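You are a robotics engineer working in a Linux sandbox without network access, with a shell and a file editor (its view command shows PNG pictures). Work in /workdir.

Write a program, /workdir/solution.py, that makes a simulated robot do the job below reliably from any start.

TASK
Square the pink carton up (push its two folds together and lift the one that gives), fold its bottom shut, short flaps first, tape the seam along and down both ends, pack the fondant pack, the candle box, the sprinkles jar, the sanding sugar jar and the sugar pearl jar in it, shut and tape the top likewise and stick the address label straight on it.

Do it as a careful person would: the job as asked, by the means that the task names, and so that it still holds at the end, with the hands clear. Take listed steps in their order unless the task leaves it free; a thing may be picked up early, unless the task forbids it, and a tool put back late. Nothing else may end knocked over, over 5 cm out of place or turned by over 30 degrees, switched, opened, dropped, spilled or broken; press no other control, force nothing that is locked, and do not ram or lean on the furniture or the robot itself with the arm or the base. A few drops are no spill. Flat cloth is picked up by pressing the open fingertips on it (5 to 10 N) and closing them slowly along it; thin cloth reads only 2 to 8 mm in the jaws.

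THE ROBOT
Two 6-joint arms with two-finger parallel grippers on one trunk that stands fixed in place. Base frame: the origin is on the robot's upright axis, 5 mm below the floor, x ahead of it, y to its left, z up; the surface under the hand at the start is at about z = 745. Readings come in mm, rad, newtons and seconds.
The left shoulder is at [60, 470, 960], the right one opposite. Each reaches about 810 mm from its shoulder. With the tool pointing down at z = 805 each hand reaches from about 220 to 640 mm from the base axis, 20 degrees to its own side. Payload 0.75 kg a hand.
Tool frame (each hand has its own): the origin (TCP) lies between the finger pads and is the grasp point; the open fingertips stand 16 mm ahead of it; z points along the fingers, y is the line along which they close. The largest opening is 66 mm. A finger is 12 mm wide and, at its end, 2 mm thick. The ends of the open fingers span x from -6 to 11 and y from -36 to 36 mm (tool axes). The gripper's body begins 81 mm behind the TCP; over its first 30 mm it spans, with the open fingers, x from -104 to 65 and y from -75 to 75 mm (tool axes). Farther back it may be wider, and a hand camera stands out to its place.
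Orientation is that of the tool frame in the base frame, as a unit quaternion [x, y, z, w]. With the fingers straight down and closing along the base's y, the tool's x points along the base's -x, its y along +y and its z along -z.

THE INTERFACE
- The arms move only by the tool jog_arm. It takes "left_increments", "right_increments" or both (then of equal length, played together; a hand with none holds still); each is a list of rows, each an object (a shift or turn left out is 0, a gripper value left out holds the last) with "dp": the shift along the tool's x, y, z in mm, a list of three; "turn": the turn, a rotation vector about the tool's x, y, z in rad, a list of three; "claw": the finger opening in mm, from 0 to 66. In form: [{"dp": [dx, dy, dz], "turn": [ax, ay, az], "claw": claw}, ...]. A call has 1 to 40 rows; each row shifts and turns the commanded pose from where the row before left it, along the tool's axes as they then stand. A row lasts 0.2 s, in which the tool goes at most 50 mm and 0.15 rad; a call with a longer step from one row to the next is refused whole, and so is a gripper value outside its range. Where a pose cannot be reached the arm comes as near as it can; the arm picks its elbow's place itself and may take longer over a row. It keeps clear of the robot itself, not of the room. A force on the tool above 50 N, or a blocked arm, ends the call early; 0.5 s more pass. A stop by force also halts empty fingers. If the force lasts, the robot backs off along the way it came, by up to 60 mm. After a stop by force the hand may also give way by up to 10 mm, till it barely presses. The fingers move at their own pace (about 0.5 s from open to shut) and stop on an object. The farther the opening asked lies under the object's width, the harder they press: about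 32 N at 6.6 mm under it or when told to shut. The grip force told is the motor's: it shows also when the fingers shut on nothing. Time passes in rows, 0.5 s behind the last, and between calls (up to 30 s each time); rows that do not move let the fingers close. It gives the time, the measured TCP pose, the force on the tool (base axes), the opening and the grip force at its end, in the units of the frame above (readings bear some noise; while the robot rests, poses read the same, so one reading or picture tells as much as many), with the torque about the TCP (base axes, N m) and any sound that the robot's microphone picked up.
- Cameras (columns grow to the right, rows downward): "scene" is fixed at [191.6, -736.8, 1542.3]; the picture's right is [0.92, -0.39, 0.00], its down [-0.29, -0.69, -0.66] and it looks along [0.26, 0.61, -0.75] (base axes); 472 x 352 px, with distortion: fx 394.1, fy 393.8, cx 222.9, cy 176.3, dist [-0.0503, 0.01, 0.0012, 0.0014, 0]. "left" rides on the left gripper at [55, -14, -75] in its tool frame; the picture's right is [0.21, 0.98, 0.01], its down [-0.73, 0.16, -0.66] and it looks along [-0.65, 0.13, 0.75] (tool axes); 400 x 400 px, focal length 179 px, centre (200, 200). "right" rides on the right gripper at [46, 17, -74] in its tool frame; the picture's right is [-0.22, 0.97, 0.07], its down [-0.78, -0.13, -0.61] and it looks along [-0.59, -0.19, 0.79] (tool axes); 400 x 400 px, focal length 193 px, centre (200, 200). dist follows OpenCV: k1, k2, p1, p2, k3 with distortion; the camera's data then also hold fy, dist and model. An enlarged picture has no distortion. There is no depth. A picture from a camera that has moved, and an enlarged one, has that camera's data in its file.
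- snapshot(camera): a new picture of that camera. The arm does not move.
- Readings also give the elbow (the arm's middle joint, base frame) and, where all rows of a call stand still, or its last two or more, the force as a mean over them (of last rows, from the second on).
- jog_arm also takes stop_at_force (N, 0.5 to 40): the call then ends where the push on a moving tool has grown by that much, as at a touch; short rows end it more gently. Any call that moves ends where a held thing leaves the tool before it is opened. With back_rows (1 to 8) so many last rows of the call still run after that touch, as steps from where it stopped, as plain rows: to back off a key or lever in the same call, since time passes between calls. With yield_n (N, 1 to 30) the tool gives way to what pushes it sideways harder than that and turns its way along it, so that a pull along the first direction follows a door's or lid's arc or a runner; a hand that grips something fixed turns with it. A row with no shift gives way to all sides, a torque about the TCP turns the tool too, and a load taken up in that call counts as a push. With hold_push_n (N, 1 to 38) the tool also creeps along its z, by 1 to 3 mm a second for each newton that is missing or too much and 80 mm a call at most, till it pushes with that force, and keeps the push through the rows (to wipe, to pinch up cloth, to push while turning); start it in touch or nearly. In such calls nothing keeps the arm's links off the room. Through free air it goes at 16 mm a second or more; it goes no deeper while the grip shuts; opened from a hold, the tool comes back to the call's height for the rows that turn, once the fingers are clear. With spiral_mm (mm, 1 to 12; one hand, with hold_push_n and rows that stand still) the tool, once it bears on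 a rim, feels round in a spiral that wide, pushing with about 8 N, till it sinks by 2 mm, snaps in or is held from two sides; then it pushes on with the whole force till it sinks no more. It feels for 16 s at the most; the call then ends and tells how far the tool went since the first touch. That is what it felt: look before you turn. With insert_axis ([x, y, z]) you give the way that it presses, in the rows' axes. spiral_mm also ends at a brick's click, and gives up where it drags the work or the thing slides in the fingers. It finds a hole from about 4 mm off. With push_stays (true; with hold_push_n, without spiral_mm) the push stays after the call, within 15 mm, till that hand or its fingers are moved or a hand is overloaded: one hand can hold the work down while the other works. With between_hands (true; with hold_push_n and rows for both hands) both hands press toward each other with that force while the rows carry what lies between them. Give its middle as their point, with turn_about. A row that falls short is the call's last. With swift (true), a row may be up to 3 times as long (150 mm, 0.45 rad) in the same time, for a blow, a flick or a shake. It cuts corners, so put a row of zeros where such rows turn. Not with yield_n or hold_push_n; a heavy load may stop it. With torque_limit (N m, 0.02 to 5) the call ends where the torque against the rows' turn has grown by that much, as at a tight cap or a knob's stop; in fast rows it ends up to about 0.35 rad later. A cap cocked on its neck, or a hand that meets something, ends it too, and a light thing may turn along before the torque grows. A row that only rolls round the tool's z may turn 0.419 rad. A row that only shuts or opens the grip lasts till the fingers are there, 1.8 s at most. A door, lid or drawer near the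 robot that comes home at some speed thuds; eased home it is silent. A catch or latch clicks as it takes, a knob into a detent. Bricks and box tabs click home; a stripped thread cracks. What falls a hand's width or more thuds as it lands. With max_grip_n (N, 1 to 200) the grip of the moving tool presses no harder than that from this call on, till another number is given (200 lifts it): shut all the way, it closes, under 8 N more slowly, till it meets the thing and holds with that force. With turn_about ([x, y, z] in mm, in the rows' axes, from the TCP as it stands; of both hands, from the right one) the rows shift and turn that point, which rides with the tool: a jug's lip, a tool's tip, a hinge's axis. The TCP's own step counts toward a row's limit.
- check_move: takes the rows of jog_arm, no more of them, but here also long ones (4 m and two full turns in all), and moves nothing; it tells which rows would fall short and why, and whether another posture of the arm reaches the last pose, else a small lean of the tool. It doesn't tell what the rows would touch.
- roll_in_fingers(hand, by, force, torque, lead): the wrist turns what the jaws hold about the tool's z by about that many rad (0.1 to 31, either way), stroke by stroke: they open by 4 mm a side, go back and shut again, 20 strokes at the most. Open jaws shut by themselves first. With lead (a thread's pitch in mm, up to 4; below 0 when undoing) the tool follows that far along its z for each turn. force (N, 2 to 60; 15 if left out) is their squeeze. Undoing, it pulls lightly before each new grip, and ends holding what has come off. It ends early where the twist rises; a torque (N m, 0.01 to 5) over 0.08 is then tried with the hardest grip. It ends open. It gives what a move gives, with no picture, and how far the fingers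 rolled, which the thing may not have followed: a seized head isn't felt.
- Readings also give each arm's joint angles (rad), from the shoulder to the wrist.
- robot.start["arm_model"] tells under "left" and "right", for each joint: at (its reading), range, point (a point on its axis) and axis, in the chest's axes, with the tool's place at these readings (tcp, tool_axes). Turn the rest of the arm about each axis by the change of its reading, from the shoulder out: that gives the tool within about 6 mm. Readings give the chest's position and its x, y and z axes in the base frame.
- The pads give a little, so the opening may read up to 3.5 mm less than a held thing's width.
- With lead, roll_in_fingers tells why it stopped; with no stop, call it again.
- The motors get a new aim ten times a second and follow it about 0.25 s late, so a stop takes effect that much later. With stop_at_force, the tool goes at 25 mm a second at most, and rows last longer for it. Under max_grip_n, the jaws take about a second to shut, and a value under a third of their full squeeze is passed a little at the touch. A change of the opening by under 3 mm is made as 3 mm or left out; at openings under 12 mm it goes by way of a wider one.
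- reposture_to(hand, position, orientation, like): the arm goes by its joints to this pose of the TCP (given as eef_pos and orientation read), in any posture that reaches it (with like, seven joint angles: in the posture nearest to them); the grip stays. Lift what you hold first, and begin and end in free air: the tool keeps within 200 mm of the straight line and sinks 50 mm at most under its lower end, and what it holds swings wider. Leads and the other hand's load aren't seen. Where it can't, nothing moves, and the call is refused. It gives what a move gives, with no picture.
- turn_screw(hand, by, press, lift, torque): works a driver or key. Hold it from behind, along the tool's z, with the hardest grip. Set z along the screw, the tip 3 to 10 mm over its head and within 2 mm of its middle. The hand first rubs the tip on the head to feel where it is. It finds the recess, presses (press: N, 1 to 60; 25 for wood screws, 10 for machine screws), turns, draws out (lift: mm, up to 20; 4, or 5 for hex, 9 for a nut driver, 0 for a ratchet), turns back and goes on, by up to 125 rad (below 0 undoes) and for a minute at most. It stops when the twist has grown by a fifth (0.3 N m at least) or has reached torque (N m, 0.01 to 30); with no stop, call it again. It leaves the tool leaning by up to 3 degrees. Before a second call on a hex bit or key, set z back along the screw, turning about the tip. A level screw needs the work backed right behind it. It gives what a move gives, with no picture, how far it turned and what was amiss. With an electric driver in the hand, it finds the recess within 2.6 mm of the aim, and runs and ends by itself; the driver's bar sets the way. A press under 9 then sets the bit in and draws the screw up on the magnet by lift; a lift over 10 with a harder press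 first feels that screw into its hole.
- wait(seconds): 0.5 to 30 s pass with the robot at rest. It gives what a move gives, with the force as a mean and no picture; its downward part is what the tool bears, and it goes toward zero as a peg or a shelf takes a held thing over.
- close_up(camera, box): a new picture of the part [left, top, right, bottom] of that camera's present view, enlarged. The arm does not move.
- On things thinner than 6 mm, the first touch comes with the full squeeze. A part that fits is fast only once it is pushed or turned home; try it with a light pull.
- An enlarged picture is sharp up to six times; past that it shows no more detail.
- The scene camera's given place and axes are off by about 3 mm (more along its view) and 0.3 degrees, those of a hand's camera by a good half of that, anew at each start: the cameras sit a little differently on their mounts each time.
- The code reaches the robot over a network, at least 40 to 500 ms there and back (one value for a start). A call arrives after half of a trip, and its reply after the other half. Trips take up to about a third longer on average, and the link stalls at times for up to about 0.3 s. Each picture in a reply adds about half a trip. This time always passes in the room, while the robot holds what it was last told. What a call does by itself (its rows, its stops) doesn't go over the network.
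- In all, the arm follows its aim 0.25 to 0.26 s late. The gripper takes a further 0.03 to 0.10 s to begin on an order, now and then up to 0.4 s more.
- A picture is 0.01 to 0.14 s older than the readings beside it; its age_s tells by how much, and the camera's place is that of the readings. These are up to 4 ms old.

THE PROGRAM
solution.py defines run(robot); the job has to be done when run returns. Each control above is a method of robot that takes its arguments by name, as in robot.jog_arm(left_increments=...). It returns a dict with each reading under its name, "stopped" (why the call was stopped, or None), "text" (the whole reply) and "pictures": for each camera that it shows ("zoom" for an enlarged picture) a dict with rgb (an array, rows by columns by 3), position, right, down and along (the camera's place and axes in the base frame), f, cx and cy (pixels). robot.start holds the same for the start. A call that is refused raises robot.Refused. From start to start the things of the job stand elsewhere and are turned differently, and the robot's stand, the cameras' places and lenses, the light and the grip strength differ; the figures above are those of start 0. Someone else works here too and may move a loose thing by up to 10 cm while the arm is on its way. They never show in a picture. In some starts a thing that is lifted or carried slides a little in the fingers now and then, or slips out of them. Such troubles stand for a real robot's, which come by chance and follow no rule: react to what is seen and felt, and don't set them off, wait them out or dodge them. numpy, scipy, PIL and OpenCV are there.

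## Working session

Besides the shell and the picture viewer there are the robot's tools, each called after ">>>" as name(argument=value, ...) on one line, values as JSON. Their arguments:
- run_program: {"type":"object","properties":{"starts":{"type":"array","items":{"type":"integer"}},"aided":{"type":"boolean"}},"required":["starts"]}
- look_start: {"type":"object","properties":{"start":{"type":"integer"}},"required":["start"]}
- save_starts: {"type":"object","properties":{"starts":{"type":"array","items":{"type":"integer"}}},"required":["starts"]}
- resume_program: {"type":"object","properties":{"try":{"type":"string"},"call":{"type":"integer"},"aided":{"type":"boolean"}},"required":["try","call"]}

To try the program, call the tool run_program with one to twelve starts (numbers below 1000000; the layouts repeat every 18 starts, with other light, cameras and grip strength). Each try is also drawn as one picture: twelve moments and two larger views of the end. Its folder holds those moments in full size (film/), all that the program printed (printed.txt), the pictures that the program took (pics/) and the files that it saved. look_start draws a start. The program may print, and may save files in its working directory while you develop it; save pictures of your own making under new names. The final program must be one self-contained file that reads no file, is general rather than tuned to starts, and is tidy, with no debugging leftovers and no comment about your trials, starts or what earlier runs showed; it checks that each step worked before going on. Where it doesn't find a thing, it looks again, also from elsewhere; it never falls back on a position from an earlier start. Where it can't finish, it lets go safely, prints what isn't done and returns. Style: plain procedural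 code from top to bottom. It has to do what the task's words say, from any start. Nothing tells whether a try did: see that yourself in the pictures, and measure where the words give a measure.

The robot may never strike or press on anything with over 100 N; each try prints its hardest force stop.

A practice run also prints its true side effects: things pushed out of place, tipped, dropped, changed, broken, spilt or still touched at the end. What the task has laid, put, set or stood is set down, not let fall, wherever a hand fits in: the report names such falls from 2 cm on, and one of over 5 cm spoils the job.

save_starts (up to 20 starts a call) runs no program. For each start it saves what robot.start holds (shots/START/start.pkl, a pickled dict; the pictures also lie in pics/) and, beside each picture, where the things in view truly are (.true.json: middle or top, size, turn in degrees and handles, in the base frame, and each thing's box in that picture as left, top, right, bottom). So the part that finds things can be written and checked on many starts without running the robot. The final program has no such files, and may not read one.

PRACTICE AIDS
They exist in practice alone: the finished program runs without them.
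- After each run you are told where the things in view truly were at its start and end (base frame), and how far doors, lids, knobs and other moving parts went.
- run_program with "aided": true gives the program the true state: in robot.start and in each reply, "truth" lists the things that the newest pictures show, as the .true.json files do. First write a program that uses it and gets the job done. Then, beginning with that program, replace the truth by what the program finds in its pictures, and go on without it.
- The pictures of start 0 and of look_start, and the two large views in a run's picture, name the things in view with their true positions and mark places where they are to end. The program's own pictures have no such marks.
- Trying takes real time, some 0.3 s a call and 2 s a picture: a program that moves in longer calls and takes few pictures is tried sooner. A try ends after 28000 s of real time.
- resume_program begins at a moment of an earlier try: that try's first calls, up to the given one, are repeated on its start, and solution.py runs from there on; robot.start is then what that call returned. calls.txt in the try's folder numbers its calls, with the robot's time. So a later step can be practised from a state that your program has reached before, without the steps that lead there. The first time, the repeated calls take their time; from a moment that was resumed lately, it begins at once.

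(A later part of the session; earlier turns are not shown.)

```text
truly, at the start (base frame, mm): pink carton middle [353.0, -135.0, 741.0], turned -96.0 degrees; fondant pack middle [385.0, 251.0, 756.0], turned -107.0 degrees; pink carton inside top [309.0, -130.0, 818.0], turned -96.0 degrees; candle box middle [335.0, 92.0, 752.0], turned -175.0 degrees; sprinkles jar middle [455.0, 344.0, 773.0], turned 17.0 degrees; sanding sugar jar middle [473.0, 227.0, 773.0], turned 97.0 degrees; sugar pearl jar middle [448.0, 120.0, 773.0], turned -7.0 degrees; address label middle [573.0, 160.0, 815.0], turned -107.0 degrees; pink carton left wall middle [357.0, -100.0, 748.0], turned to 2.0 degrees (shut 90.0, open 0.0); pink carton left bottom flap middle [272.0, -91.0, 748.0], turned to 0.0 degrees (shut 90.0, open 0.0); pink carton front bottom flap middle [265.0, -126.0, 741.0], turned to 0.0 degrees (shut 90.0, open 0.0); pink carton left top flap middle [441.0, -108.0, 748.0], turned to 0.0 degrees (shut 90.0, open 0.0); pink carton front top flap middle [442.0, -144.0, 741.0], turned to 0.0 degrees (shut 90.0, open 0.0); pink carton back wall middle [339.0, -284.0, 751.0], turned to 178.0 degrees (shut 90.0, open 0.0); pink carton back bottom flap middle [250.0, -275.0, 751.0], turned to 0.0 degrees (shut 90.0, open 0.0); pink carton back top flap middle [427.0, -293.0, 751.0], turned to 0.0 degrees (shut 90.0, open 0.0)
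truly, at the end (base frame, mm): pink carton middle [391.0, -237.0, 792.0], turned 165.0 degrees; address label middle [423.0, -151.0, 845.0], turned -105.0 degrees; pink carton front top flap middle [401.0, -200.0, 843.0], turned to 90.2 degrees (shut 90.0, open 0.0); pink carton right top flap middle [341.0, -145.0, 839.0], turned to 90.0 degrees (shut 90.0, open 0.0); pink carton back top flap middle [424.0, -126.0, 843.0], turned to 90.3 degrees (shut 90.0, open 0.0); pink carton back wall middle [434.0, -89.0, 792.0], turned to 88.5 degrees (shut 90.0, open 0.0); pink carton right wall middle [304.0, -135.0, 792.0], turned to 91.5 degrees (shut 90.0, open 0.0); pink carton left top flap middle [484.0, -181.0, 839.0], turned to 90.0 degrees (shut 90.0, open 0.0); label feeder middle [598.0, 152.0, 777.0], turned -107.0 degrees; blue tape gun middle [477.0, -521.0, 769.0], turned -40.0 degrees; pink carton left wall middle [521.0, -191.0, 792.0], turned to 91.5 degrees (shut 90.0, open 0.0)
truly, parts that move: pink carton left wall turns from 90 (shut) to 0 (open) degrees: 2 at the start, 2 to 135 on the way, 91.5 at the end; pink carton left bottom flap turns from 90 (shut) to 0 (open) degrees: 0 at the start, -0.3 to 106 on the way, 89.7 at the end; pink carton front bottom flap turns from 90 (shut) to 0 (open) degrees: 0 at the start, -1 to 90.3 on the way, 90 at the end; pink carton left top flap turns from 90 (shut) to 0 (open) degrees: 0 at the start, -94.8 to 107.8 on the way, 90 at the end; pink carton front top flap turns from 90 (shut) to 0 (open) degrees: 0 at the start, -99 to 90.3 on the way, 90.2 at the end; pink carton back wall turns from 90 (shut) to 0 (open) degrees: 178 at the start, 45 to 178 on the way, 88.5 at the end; pink carton back bottom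 flap turns from 90 (shut) to 0 (open) degrees: 0 at the start, -4.2 to 90.3 on the way, 90 at the end; pink carton back top flap turns from 90 (shut) to 0 (open) degrees: 0 at the start, -112.2 to 90.3 on the way, 90.3 at the end
The carton is packed, taped and labelled.

start 219: the program ran to its end; ended at 1055 s after 594 calls; force stops 0; side effects: order pearls was dropped, not set down; sugar pearl jar was let fall 14 cm into its place; picture: runs/191_start219/film.png
truly, at the start (base frame, mm): pink carton middle [387.0, -174.0, 737.0], turned -60.0 degrees; fondant pack middle [299.0, 43.0, 752.0], turned 70.0 degrees; pink carton inside top [348.0, -196.0, 814.0], turned -60.0 degrees; candle box middle [336.0, 198.0, 748.0], turned -94.0 degrees; sprinkles jar middle [394.0, 181.0, 772.0], turned 176.0 degrees; sanding sugar jar middle [403.0, 18.0, 772.0], turned 20.0 degrees; sugar pearl jar middle [532.0, -29.0, 772.0], turned 3.0 degrees; address label middle [538.0, 110.0, 811.0], turned -71.0 degrees; label feeder middle [562.0, 119.0, 773.0], turned -71.0 degrees; pink carton left bottom flap middle [296.0, -186.0, 744.0], turned to 0.0 degrees (shut 90.0, open 0.0); pink carton left wall middle [369.0, -143.0, 744.0], turned to 2.0 degrees (shut 90.0, open 0.0); pink carton front bottom flap middle [310.0, -218.0, 737.0], turned to 0.0 degrees (shut 90.0, open 0.0); pink carton left top flap middle [443.0, -101.0, 744.0], turned to 0.0 degrees (shut 90.0, open 0.0); pink carton front top flap middle [464.0, -129.0, 737.0], turned to 0.0 degrees (shut 90.0, open 0.0); pink carton back bottom flap middle [385.0, -348.0, 747.0], turned to 0.0 degrees (shut 90.0, open 0.0); pink carton back wall middle [462.0, -304.0, 747.0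], turned to 178.0 degrees (shut 90.0, open 0.0)
truly, at the end (base frame, mm): pink carton middle [403.0, -302.0, 788.0], turned 165.0 degrees; fondant pack middle [423.0, -234.0, 755.0], turned 76.0 degrees; pink carton inside top [423.0, -228.0, 743.0], turned 165.0 degrees; candle box middle [420.0, -239.0, 784.0], turned -104.0 degrees; sprinkles jar middle [473.0, -275.0, 779.0], turned -133.0 degrees; sanding sugar jar middle [495.0, -207.0, 779.0], turned 52.0 degrees; sugar pearl jar middle [587.0, -39.0, 758.0], turned 69.0 degrees; address label middle [538.0, 110.0, 811.0], turned -71.0 degrees; pink carton front top flap middle [395.0, -331.0, 863.0], turned to -51.4 degrees (shut 90.0, open 0.0); pink carton right top flap middle [290.0, -192.0, 860.0], turned to -48.0 degrees (shut 90.0, open 0.0); pink carton right wall middle [317.0, -200.0, 788.0], turned to 91.8 degrees (shut 90.0, open 0.0); pink carton right bottom flap middle [353.0, -211.0, 741.0], turned to 89.8 degrees (shut 90.0, open 0.0); pink carton front bottom flap middle [413.0, -265.0, 737.0], turned to 90.1 degrees (shut 90.0, open 0.0); pink carton left top flap middle [559.0, -265.0, 861.0], turned to -45.9 degrees (shut 90.0, open 0.0); pink carton back top flap middle [455.0, -125.0, 861.0], turned to -55.2 degrees (shut 90.0, open 0.0); label feeder middle [562.0, 119.0, 773.0], turned -71.0 degrees
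truly, parts that move: pink carton left bottom flap turns from 90 (shut) to 0 (open) degrees: 0 at the start, -0.4 to 105 on the way, 89.8 at the end; pink carton left wall turns from 90 (shut) to 0 (open) degrees: 2 at the start, 2 to 135 on the way, 91.8 at the end; pink carton front bottom flap turns from 90 (shut) to 0 (open) degrees: 0 at the start, -0.6 to 90.3 on the way, 90.1 at the end; pink carton left top flap turns from 90 (shut) to 0 (open) degrees: 0 at the start, -92.5 to 0.4 on the way, -45.9 at the end; pink carton front top flap turns from 90 (shut) to 0 (open) degrees: 0 at the start, -101.3 to 1 on the way, -51.4 at the end; pink carton back bottom flap turns from 90 (shut) to 0 (open) degrees: 0 at the start, -0.1 to 90.3 on the way, 90.1 at the end; pink carton back wall turns from 90 (shut) to 0 (open) degrees: 178 at the start, 45 to 178 on the way, 88.2 at the end; pink carton back top flap turns from 90 (shut) to 0 (open) degrees: 0 at the start, -108.7 to 0.6 on the way, -55.2 at the end
Stopped: the white jar is out of reach. Not done: packing the goods, folding its top, taping its top, sticking the label on.

start 220: the program ran to its end; ended at 1248 s after 748 calls; force stops 0; side effects: none; picture: runs/191_start220/film.png
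truly, at the start (base frame, mm): pink carton middle [414.0, -182.0, 746.0], turned -79.0 degrees; fondant pack middle [299.0, 8.0, 760.0], turned -133.0 degrees; pink carton inside top [370.0, -191.0, 822.0], turned -79.0 degrees; candle box middle [408.0, 293.0, 756.0], turned 60.0 degrees; sprinkles jar middle [382.0, 165.0, 778.0], turned 32.0 degrees; sanding sugar jar middle [376.0, 80.0, 778.0], turned 94.0 degrees; sugar pearl jar middle [280.0, 188.0, 778.0], turned -14.0 degrees; address label middle [525.0, 90.0, 819.0], turned -105.0 degrees; pink carton left wall middle [407.0, -148.0, 752.0], turned to 2.0 degrees (shut 90.0, open 0.0); pink carton left bottom flap middle [324.0, -164.0, 752.0], turned to 0.0 degrees (shut 90.0, open 0.0); pink carton front bottom flap middle [327.0, -199.0, 746.0], turned to 0.0 degrees (shut 90.0, open 0.0); pink carton left top flap middle [490.0, -131.0, 752.0], turned to 0.0 degrees (shut 90.0, open 0.0); pink carton front top flap middle [501.0, -165.0, 746.0], turned to 0.0 degrees (shut 90.0, open 0.0); pink carton back wall middle [443.0, -329.0, 755.0], turned to 178.0 degrees (shut 90.0, open 0.0); pink carton back bottom flap middle [356.0, -346.0, 755.0], turned to 0.0 degrees (shut 90.0, open 0.0); pink carton back top flap middle [530.0, -312.0, 755.0], turned to 0.0 degrees (shut 90.0, open 0.0)
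truly, at the end (base frame, mm): pink carton middle [395.0, -219.0, 796.0], turned 169.0 degrees; address label middle [415.0, -144.0, 849.0], turned -100.0 degrees; pink carton back top flap middle [423.0, -106.0, 847.0], turned to 90.3 degrees (shut 90.0, open 0.0); pink carton front top flap middle [403.0, -181.0, 847.0], turned to 90.2 degrees (shut 90.0, open 0.0); pink carton right top flap middle [340.0, -131.0, 843.0], turned to 90.0 degrees (shut 90.0, open 0.0); pink carton back wall middle [431.0, -69.0, 796.0], turned to 87.7 degrees (shut 90.0, open 0.0); label feeder middle [551.0, 83.0, 781.0], turned -105.0 degrees; pink carton right wall middle [303.0, -122.0, 796.0], turned to 92.3 degrees (shut 90.0, open 0.0); pink carton left top flap middle [486.0, -156.0, 843.0], turned to 90.0 degrees (shut 90.0, open 0.0); blue tape gun middle [493.0, -507.0, 773.0], turned 30.0 degrees; pink carton left wall middle [523.0, -165.0, 796.0], turned to 92.3 degrees (shut 90.0, open 0.0)
truly, parts that move: pink carton left wall turns from 90 (shut) to 0 (open) degrees: 2 at the start, 2 to 135 on the way, 92.3 at the end; pink carton left bottom flap turns from 90 (shut) to 0 (open) degrees: 0 at the start, -0.6 to 104.4 on the way, 89.7 at the end; pink carton front bottom flap turns from 90 (shut) to 0 (open) degrees: 0 at the start, -0.2 to 90.3 on the way, 90 at the end; pink carton left top flap turns from 90 (shut) to 0 (open) degrees: 0 at the start, -96.1 to 107.6 on the way, 90 at the end; pink carton front top flap turns from 90 (shut) to 0 (open) degrees: 0 at the start, -99.5 to 90.3 on the way, 90.2 at the end; pink carton back wall turns from 90 (shut) to 0 (open) degrees: 178 at the start, 45 to 178 on the way, 87.7 at the end; pink carton back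 bottom flap turns from 90 (shut) to 0 (open) degrees: 0 at the start, -6.5 to 90.3 on the way, 90 at the end; pink carton back top flap turns from 90 (shut) to 0 (open) degrees: 0 at the start, -112 to 90.3 on the way, 90.3 at the end
The carton is packed, taped and labelled.

start 221: the program ran to its end; ended at 1355 s after 695 calls; force stops 0; side effects: none; picture: runs/191_start221/film.png
truly, at the start (base frame, mm): fondant pack middle [351.0, 80.0, 756.0], turned 67.0 degrees; pink carton inside top [488.0, -233.0, 820.0], turned -129.0 degrees; candle box middle [327.0, -70.0, 753.0], turned -95.0 degrees; sprinkles jar middle [473.0, -67.0, 778.0], turned -144.0 degrees; sanding sugar jar middle [361.0, 177.0, 778.0], turned -167.0 degrees; sugar pearl jar middle [435.0, 39.0, 778.0], turned 125.0 degrees; address label middle [580.0, -49.0, 817.0], turned -101.0 degrees; pink carton back bottom flap middle [359.0, -322.0, 752.0], turned to 0.0 degrees (shut 90.0, open 0.0); pink carton right bottom flap middle [340.0, -352.0, 746.0], turned to -0.0 degrees (shut 90.0, open 0.0); pink carton back wall middle [428.0, -378.0, 752.0], turned to 178.0 degrees (shut 90.0, open 0.0); pink carton right wall middle [406.0, -405.0, 746.0], turned to 2.0 degrees (shut 90.0, open 0.0); pink carton front bottom flap middle [454.0, -205.0, 743.0], turned to 0.0 degrees (shut 90.0, open 0.0); label feeder middle [606.0, -54.0, 779.0], turned -101.0 degrees; pink carton left bottom flap middle [479.0, -180.0, 750.0], turned to 0.0 degrees (shut 90.0, open 0.0); pink carton back top flap middle [498.0, -434.0, 752.0], turned to 0.0 degrees (shut 90.0, open 0.0); pink carton left wall middle [545.0, -234.0, 750.0], turned to 2.0 degrees (shut 90.0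, open 0.0)
truly, at the end (base frame, mm): pink carton middle [398.0, -235.0, 794.0], turned 165.0 degrees; address label middle [426.0, -160.0, 846.0], turned -104.0 degrees; pink carton front top flap middle [408.0, -198.0, 844.0], turned to 90.2 degrees (shut 90.0, open 0.0); pink carton right top flap middle [348.0, -143.0, 841.0], turned to 90.0 degrees (shut 90.0, open 0.0); pink carton back top flap middle [431.0, -124.0, 844.0], turned to 90.3 degrees (shut 90.0, open 0.0); pink carton back wall middle [441.0, -88.0, 794.0], turned to 89.1 degrees (shut 90.0, open 0.0); pink carton right wall middle [311.0, -132.0, 794.0], turned to 90.9 degrees (shut 90.0, open 0.0); pink carton left top flap middle [491.0, -180.0, 841.0], turned to 89.9 degrees (shut 90.0, open 0.0); pink carton left wall middle [527.0, -190.0, 794.0], turned to 90.9 degrees (shut 90.0, open 0.0); label feeder middle [606.0, -54.0, 779.0], turned -101.0 degrees; blue tape gun middle [465.0, -617.0, 771.0], turned -19.0 degrees
truly, parts that move: pink carton back bottom flap turns from 90 (shut) to 0 (open) degrees: 0 at the start, -0.1 to 90.3 on the way, 90 at the end; pink carton right bottom flap turns from 90 (shut) to 0 (open) degrees: -0 at the start, -0 to 154.9 on the way, 89.7 at the end; pink carton back wall turns from 90 (shut) to 0 (open) degrees: 178 at the start, 45 to 178 on the way, 89.1 at the end; pink carton right wall turns from 90 (shut) to 0 (open) degrees: 2 at the start, 2 to 135 on the way, 90.9 at the end; pink carton front bottom flap turns from 90 (shut) to 0 (open) degrees: 0 at the start, -1.4 to 90.3 on the way, 90 at the end; pink carton left bottom flap turns from 90 (shut) to 0 (open) degrees: 0 at the start, -0.2 to 105.7 on the way, 89.7 at the end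; pink carton back top flap turns from 90 (shut) to 0 (open) degrees: 0 at the start, -109.4 to 90.3 on the way, 90.3 at the end; pink carton left wall turns from 90 (shut) to 0 (open) degrees: 2 at the start, 2 to 135 on the way, 90.9 at the end
The carton is packed, taped and labelled.

start 222: the program ran to its end; ended at 1204 s after 652 calls; force stops 0; side effects: none; picture: runs/191_start222/film.png
truly, at the start (base frame, mm): fondant pack middle [306.0, 216.0, 754.0], turned 5.0 degrees; pink carton inside top [387.0, -74.0, 817.0], turned -91.0 degrees; candle box middle [445.0, 245.0, 751.0], turned 86.0 degrees; sprinkles jar middle [333.0, 128.0, 772.0], turned -109.0 degrees; sanding sugar jar middle [458.0, 92.0, 772.0], turned 113.0 degrees; sugar pearl jar middle [368.0, 320.0, 772.0], turned 46.0 degrees; address label middle [582.0, 206.0, 813.0], turned -80.0 degrees; pink carton left bottom flap middle [348.0, -38.0, 747.0], turned to 0.0 degrees (shut 90.0, open 0.0); pink carton front bottom flap middle [343.0, -73.0, 740.0], turned to 0.0 degrees (shut 90.0, open 0.0); pink carton left wall middle [433.0, -40.0, 747.0], turned to 2.0 degrees (shut 90.0, open 0.0); pink carton back bottom flap middle [339.0, -223.0, 749.0], turned to 0.0 degrees (shut 90.0, open 0.0); pink carton back wall middle [428.0, -225.0, 749.0], turned to 178.0 degrees (shut 90.0, open 0.0); pink carton left top flap middle [518.0, -42.0, 747.0], turned to 0.0 degrees (shut 90.0, open 0.0); pink carton front top flap middle [521.0, -78.0, 740.0], turned to 0.0 degrees (shut 90.0, open 0.0); pink carton right bottom flap middle [342.0, -258.0, 743.0], turned to -0.0 degrees (shut 90.0, open 0.0); pink carton right wall middle [427.0, -261.0, 743.0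], turned to 2.0 degrees (shut 90.0, open 0.0)
truly, at the end (base frame, mm): pink carton middle [396.0, -239.0, 791.0], turned 166.0 degrees; address label middle [431.0, -146.0, 843.0], turned -103.0 degrees; pink carton front top flap middle [405.0, -202.0, 841.0], turned to 90.2 degrees (shut 90.0, open 0.0); pink carton right top flap middle [346.0, -149.0, 837.0], turned to 90.0 degrees (shut 90.0, open 0.0); pink carton back top flap middle [430.0, -129.0, 841.0], turned to 90.3 degrees (shut 90.0, open 0.0); pink carton back wall middle [439.0, -92.0, 791.0], turned to 87.7 degrees (shut 90.0, open 0.0); pink carton right wall middle [309.0, -138.0, 791.0], turned to 92.3 degrees (shut 90.0, open 0.0); pink carton left top flap middle [490.0, -182.0, 837.0], turned to 90.0 degrees (shut 90.0, open 0.0); label feeder middle [608.0, 210.0, 776.0], turned -80.0 degrees; pink carton left wall middle [526.0, -193.0, 791.0], turned to 92.3 degrees (shut 90.0, open 0.0); blue tape gun middle [590.0, -434.0, 767.0], turned 28.0 degrees
truly, parts that move: pink carton left bottom flap turns from 90 (shut) to 0 (open) degrees: 0 at the start, -0.4 to 104.8 on the way, 89.7 at the end; pink carton front bottom flap turns from 90 (shut) to 0 (open) degrees: 0 at the start, -1.2 to 90.3 on the way, 90 at the end; pink carton left wall turns from 90 (shut) to 0 (open) degrees: 2 at the start, 2 to 135 on the way, 92.3 at the end; pink carton back bottom flap turns from 90 (shut) to 0 (open) degrees: 0 at the start, -2.9 to 90.3 on the way, 90 at the end; pink carton back wall turns from 90 (shut) to 0 (open) degrees: 178 at the start, 45 to 178 on the way, 87.7 at the end; pink carton left top flap turns from 90 (shut) to 0 (open) degrees: 0 at the start, -96 to 108 on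 the way, 90 at the end; pink carton front top flap turns from 90 (shut) to 0 (open) degrees: 0 at the start, -99.8 to 90.3 on the way, 90.2 at the end; pink carton right bottom flap turns from 90 (shut) to 0 (open) degrees: -0 at the start, -0 to 153.7 on the way, 89.7 at the end
The carton is packed, taped and labelled.

start 223: the program ran to its end; ended at 1141 s after 663 calls; force stops 0; side effects: none; picture: runs/191_start223/film.png
truly, at the start (base frame, mm): pink carton middle [411.0, -173.0, 744.0], turned -92.0 degrees; fondant pack middle [413.0, 122.0, 758.0], turned -153.0 degrees; pink carton inside top [367.0, -172.0, 820.0], turned -92.0 degrees; candle box middle [309.0, 222.0, 754.0], turned 11.0 degrees; sprinkles jar middle [503.0, 12.0, 779.0], turned -62.0 degrees; sanding sugar jar middle [394.0, 273.0, 779.0], turned 174.0 degrees; sugar pearl jar middle [382.0, 28.0, 779.0], turned -52.0 degrees; address label middle [533.0, 121.0, 817.0], turned -92.0 degrees; pink carton left bottom flap middle [327.0, -135.0, 750.0], turned to 0.0 degrees (shut 90.0, open 0.0); pink carton front bottom flap middle [322.0, -170.0, 744.0], turned to 0.0 degrees (shut 90.0, open 0.0); pink carton left wall middle [412.0, -138.0, 750.0], turned to 2.0 degrees (shut 90.0, open 0.0); pink carton back bottom flap middle [317.0, -320.0, 753.0], turned to 0.0 degrees (shut 90.0, open 0.0); pink carton left top flap middle [497.0, -141.0, 750.0], turned to 0.0 degrees (shut 90.0, open 0.0); pink carton back wall middle [406.0, -323.0, 753.0], turned to 178.0 degrees (shut 90.0, open 0.0); pink carton front top flap middle [500.0, -177.0, 744.0], turned to 0.0 degrees (shut 90.0, open 0.0); label feeder middle [559.0, 120.0, 779.0], turned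 -92.0 degrees
truly, at the end (base frame, mm): pink carton middle [397.0, -247.0, 794.0], turned 162.0 degrees; address label middle [437.0, -161.0, 847.0], turned -107.0 degrees; pink carton front top flap middle [409.0, -211.0, 845.0], turned to 90.2 degrees (shut 90.0, open 0.0); pink carton right top flap middle [353.0, -154.0, 841.0], turned to 90.0 degrees (shut 90.0, open 0.0); label feeder middle [559.0, 119.0, 779.0], turned -92.0 degrees; pink carton back top flap middle [439.0, -139.0, 845.0], turned to 90.3 degrees (shut 90.0, open 0.0); pink carton back wall middle [451.0, -103.0, 794.0], turned to 87.6 degrees (shut 90.0, open 0.0); pink carton right wall middle [318.0, -140.0, 794.0], turned to 92.4 degrees (shut 90.0, open 0.0); pink carton left top flap middle [495.0, -196.0, 841.0], turned to 90.0 degrees (shut 90.0, open 0.0); blue tape gun middle [413.0, -565.0, 771.0], turned -8.0 degrees; pink carton left wall middle [531.0, -209.0, 794.0], turned to 92.4 degrees (shut 90.0, open 0.0)
truly, parts that move: pink carton left bottom flap turns from 90 (shut) to 0 (open) degrees: 0 at the start, -2.7 to 104.9 on the way, 89.7 at the end; pink carton front bottom flap turns from 90 (shut) to 0 (open) degrees: 0 at the start, -0.3 to 90.3 on the way, 90 at the end; pink carton left wall turns from 90 (shut) to 0 (open) degrees: 2 at the start, 2 to 135 on the way, 92.4 at the end; pink carton back bottom flap turns from 90 (shut) to 0 (open) degrees: 0 at the start, -1.6 to 90.3 on the way, 90 at the end; pink carton left top flap turns from 90 (shut) to 0 (open) degrees: 0 at the start, -93.1 to 102.3 on the way, 90 at the end; pink carton back wall turns from 90 (shut) to 0 (open) degrees: 178 at the start, 45 to 178 on the way, 87.6 at the end; pink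 carton front top flap turns from 90 (shut) to 0 (open) degrees: 0 at the start, -98.7 to 90.3 on the way, 90.2 at the end; pink carton back top flap turns from 90 (shut) to 0 (open) degrees: 0 at the start, -108 to 90.3 on the way, 90.3 at the end
The carton is packed, taped and labelled.

start 224: the program ran to its end; ended at 1160 s after 694 calls; force stops 0; side effects: none; picture: runs/191_start224/film.png
truly, at the start (base frame, mm): fondant pack middle [339.0, -40.0, 760.0], turned -94.0 degrees; pink carton inside top [484.0, -271.0, 821.0], turned -98.0 degrees; candle box middle [327.0, 94.0, 755.0], turned 73.0 degrees; sprinkles jar middle [426.0, 39.0, 780.0], turned 176.0 degrees; sanding sugar jar middle [406.0, -61.0, 780.0], turned -87.0 degrees; sugar pearl jar middle [475.0, 134.0, 780.0], turned 33.0 degrees; address label middle [574.0, -16.0, 818.0], turned -116.0 degrees; pink carton left bottom flap middle [448.0, -231.0, 751.0], turned to 0.0 degrees (shut 90.0, open 0.0); pink carton front bottom flap middle [440.0, -265.0, 745.0], turned to 0.0 degrees (shut 90.0, open 0.0); pink carton back bottom flap middle [419.0, -413.0, 754.0], turned to 0.0 degrees (shut 90.0, open 0.0); pink carton left wall middle [533.0, -242.0, 751.0], turned to 2.0 degrees (shut 90.0, open 0.0); pink carton back wall middle [507.0, -426.0, 754.0], turned to 178.0 degrees (shut 90.0, open 0.0); pink carton left top flap middle [617.0, -254.0, 751.0], turned to 0.0 degrees (shut 90.0, open 0.0); pink carton front top flap middle [616.0, -289.0, 745.0], turned to 0.0 degrees (shut 90.0, open 0.0); label feeder middle [597.0, -27.0, 780.0], turned -116.0 degrees
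truly, at the end (base frame, mm): pink carton middle [400.0, -244.0, 795.0], turned 163.0 degrees; address label middle [439.0, -159.0, 848.0], turned -106.0 degrees; pink carton front top flap middle [412.0, -207.0, 846.0], turned to 90.2 degrees (shut 90.0, open 0.0); pink carton right top flap middle [353.0, -148.0, 842.0], turned to 90.0 degrees (shut 90.0, open 0.0); pink carton back top flap middle [434.0, -133.0, 846.0], turned to 90.3 degrees (shut 90.0, open 0.0); pink carton back wall middle [445.0, -97.0, 795.0], turned to 90.3 degrees (shut 90.0, open 0.0); pink carton right wall middle [316.0, -137.0, 795.0], turned to 89.7 degrees (shut 90.0, open 0.0); pink carton left top flap middle [493.0, -192.0, 842.0], turned to 90.0 degrees (shut 90.0, open 0.0); label feeder middle [597.0, -27.0, 780.0], turned -116.0 degrees; pink carton left wall middle [530.0, -203.0, 795.0], turned to 89.7 degrees (shut 90.0, open 0.0)
truly, parts that move: pink carton left bottom flap turns from 90 (shut) to 0 (open) degrees: 0 at the start, -1.5 to 105 on the way, 89.7 at the end; pink carton front bottom flap turns from 90 (shut) to 0 (open) degrees: 0 at the start, -1.4 to 90.4 on the way, 90 at the end; pink carton back bottom flap turns from 90 (shut) to 0 (open) degrees: 0 at the start, -0.1 to 90.3 on the way, 90 at the end; pink carton left wall turns from 90 (shut) to 0 (open) degrees: 2 at the start, 2 to 135 on the way, 89.7 at the end; pink carton back wall turns from 90 (shut) to 0 (open) degrees: 178 at the start, 45 to 178 on the way, 90.3 at the end; pink carton left top flap turns from 90 (shut) to 0 (open) degrees: 0 at the start, -89.5 to 103 on the way, 90 at the end; pink carton front top flap turns from 90 (shut) to 0 (open) degrees: 0 at the start, -101.2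 to 90.3 on the way, 90.2 at the end; pink carton back top flap turns from 90 (shut) to 0 (open) degrees: 0 at the start, -108.6 to 90.3 on the way, 90.3 at the end
The carton is packed, taped and labelled.

start 225: the program ran to its end; ended at 1742 s after 848 calls; force stops 0; side effects: none; picture: runs/191_start225/film.png
truly, at the start (base frame, mm): pink carton middle [425.0, -63.0, 740.0], turned -88.0 degrees; fondant pack middle [375.0, 172.0, 755.0], turned -84.0 degrees; pink carton inside top [380.0, -64.0, 817.0], turned -88.0 degrees; candle box middle [498.0, 151.0, 751.0], turned 51.0 degrees; sprinkles jar middle [570.0, 39.0, 773.0], turned 97.0 degrees; sanding sugar jar middle [391.0, 341.0, 773.0], turned 51.0 degrees; sugar pearl jar middle [522.0, 279.0, 773.0], turned 36.0 degrees; address label middle [623.0, 199.0, 814.0], turned -99.0 degrees; pink carton left bottom flap middle [339.0, -31.0, 747.0], turned to 0.0 degrees (shut 90.0, open 0.0); pink carton front bottom flap middle [336.0, -66.0, 740.0], turned to 0.0 degrees (shut 90.0, open 0.0); pink carton back bottom flap middle [341.0, -216.0, 750.0], turned to 0.0 degrees (shut 90.0, open 0.0); pink carton left wall middle [423.0, -28.0, 747.0], turned to 2.0 degrees (shut 90.0, open 0.0); pink carton back wall middle [430.0, -213.0, 750.0], turned to 178.0 degrees (shut 90.0, open 0.0); pink carton left top flap middle [508.0, -25.0, 747.0], turned to 0.0 degrees (shut 90.0, open 0.0); pink carton front top flap middle [513.0, -60.0, 740.0], turned to 0.0 degrees (shut 90.0, open 0.0); label feeder middle [648.0, 195.0, 776.0], turned -99.0 degrees
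truly, at the end (base frame, mm): pink carton middle [418.0, -243.0, 791.0], turned 162.0 degrees; address label middle [455.0, -160.0, 844.0], turned -107.0 degrees; pink carton front top flap middle [430.0, -207.0, 842.0], turned to 90.2 degrees (shut 90.0, open 0.0); pink carton right top flap middle [371.0, -146.0, 838.0], turned to 90.0 degrees (shut 90.0, open 0.0); pink carton back top flap middle [452.0, -133.0, 842.0], turned to 90.3 degrees (shut 90.0, open 0.0); pink carton back wall middle [464.0, -96.0, 791.0], turned to 90.9 degrees (shut 90.0, open 0.0); pink carton right wall middle [335.0, -135.0, 791.0], turned to 89.1 degrees (shut 90.0, open 0.0); pink carton left top flap middle [511.0, -193.0, 838.0], turned to 90.0 degrees (shut 90.0, open 0.0); label feeder middle [648.0, 195.0, 776.0], turned -99.0 degrees; pink carton left wall middle [547.0, -204.0, 791.0], turned to 89.1 degrees (shut 90.0, open 0.0); blue tape gun middle [555.0, -469.0, 768.0], turned -18.0 degrees
truly, parts that move: pink carton left bottom flap turns from 90 (shut) to 0 (open) degrees: 0 at the start, -0.1 to 106.4 on the way, 89.7 at the end; pink carton front bottom flap turns from 90 (shut) to 0 (open) degrees: 0 at the start, -1 to 90.4 on the way, 90 at the end; pink carton back bottom flap turns from 90 (shut) to 0 (open) degrees: 0 at the start, -1.4 to 90.3 on the way, 90 at the end; pink carton left wall turns from 90 (shut) to 0 (open) degrees: 2 at the start, 2 to 135 on the way, 89.1 at the end; pink carton back wall turns from 90 (shut) to 0 (open) degrees: 178 at the start, 45 to 178 on the way, 90.9 at the end; pink carton left top flap turns from 90 (shut) to 0 (open) degrees: 0 at the start, -87.2 to 107 on the way, 90 at the end; pink carton front top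 flap turns from 90 (shut) to 0 (open) degrees: 0 at the start, -100.8 to 90.3 on the way, 90.2 at the end; pink carton back top flap turns from 90 (shut) to 0 (open) degrees: 0 at the start, -112.3 to 90.3 on the way, 90.3 at the end
The carton is packed, taped and labelled.

start 226: the program ran to its end; ended at 1358 s after 734 calls; force stops 0; side effects: none; picture: runs/191_start226/film.png
truly, at the start (base frame, mm): pink carton middle [330.0, -201.0, 743.0], turned -78.0 degrees; fondant pack middle [323.0, 197.0, 757.0], turned 49.0 degrees; pink carton inside top [287.0, -211.0, 819.0], turned -78.0 degrees; candle box middle [306.0, 61.0, 753.0], turned -154.0 degrees; sprinkles jar middle [407.0, -33.0, 778.0], turned 4.0 degrees; sanding sugar jar middle [307.0, -49.0, 778.0], turned -102.0 degrees; sugar pearl jar middle [388.0, 42.0, 778.0], turned 39.0 degrees; address label middle [443.0, 152.0, 816.0], turned -95.0 degrees; pink carton front top flap middle [417.0, -182.0, 743.0], turned to 0.0 degrees (shut 90.0, open 0.0); pink carton left wall middle [323.0, -167.0, 749.0], turned to 2.0 degrees (shut 90.0, open 0.0); pink carton left top flap middle [406.0, -149.0, 749.0], turned to 0.0 degrees (shut 90.0, open 0.0); pink carton back wall middle [362.0, -348.0, 752.0], turned to 178.0 degrees (shut 90.0, open 0.0); pink carton back top flap middle [449.0, -329.0, 752.0], turned to 0.0 degrees (shut 90.0, open 0.0); pink carton right top flap middle [453.0, -364.0, 745.0], turned to -0.0 degrees (shut 90.0, open 0.0); pink carton right wall middle [370.0, -382.0, 745.0], turned to 2.0 degrees (shut 90.0, open 0.0); pink carton front bottom flap middle [243.0, -220.0, 743.0], turned to 0.0 degrees (shut 90.0, open 0.0)
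truly, at the end (base frame, mm): pink carton middle [337.0, -234.0, 793.0], turned 173.0 degrees; address label middle [354.0, -139.0, 846.0], turned -97.0 degrees; pink carton front top flap middle [342.0, -196.0, 844.0], turned to 90.0 degrees (shut 90.0, open 0.0); label feeder middle [469.0, 150.0, 778.0], turned -95.0 degrees; pink carton right top flap middle [277.0, -150.0, 840.0], turned to 89.9 degrees (shut 90.0, open 0.0); pink carton back top flap middle [359.0, -120.0, 844.0], turned to 90.2 degrees (shut 90.0, open 0.0); pink carton back wall middle [364.0, -82.0, 793.0], turned to 87.7 degrees (shut 90.0, open 0.0); pink carton left top flap middle [424.0, -166.0, 840.0], turned to 89.9 degrees (shut 90.0, open 0.0); pink carton right wall middle [240.0, -143.0, 793.0], turned to 92.3 degrees (shut 90.0, open 0.0); pink carton right bottom flap middle [277.0, -150.0, 746.0], turned to 89.7 degrees (shut 90.0, open 0.0); pink carton left wall middle [461.0, -172.0, 793.0], turned to 92.3 degrees (shut 90.0, open 0.0); blue tape gun middle [393.0, -631.0, 770.0], turned 54.0 degrees
truly, parts that move: pink carton front top flap turns from 90 (shut) to 0 (open) degrees: 0 at the start, -102.3 to 90.3 on the way, 90 at the end; pink carton left wall turns from 90 (shut) to 0 (open) degrees: 2 at the start, 2 to 135 on the way, 92.3 at the end; pink carton left top flap turns from 90 (shut) to 0 (open) degrees: 0 at the start, -90.9 to 103.9 on the way, 89.9 at the end; pink carton back wall turns from 90 (shut) to 0 (open) degrees: 178 at the start, 45 to 178 on the way, 87.7 at the end; pink carton back top flap turns from 90 (shut) to 0 (open) degrees: 0 at the start, -110 to 90.3 on the way, 90.2 at the end; pink carton right top flap turns from 90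 (shut) to 0 (open) degrees: -0 at the start, -94.2 to 103.9 on the way, 89.9 at the end; pink carton right wall turns from 90 (shut) to 0 (open) degrees: 2 at the start, 2 to 135 on the way, 92.3 at the end; pink carton front bottom flap turns from 90 (shut) to 0 (open) degrees: 0 at the start, -1.1 to 90.3 on the way, 90 at the end
The carton is packed, taped and labelled.
```

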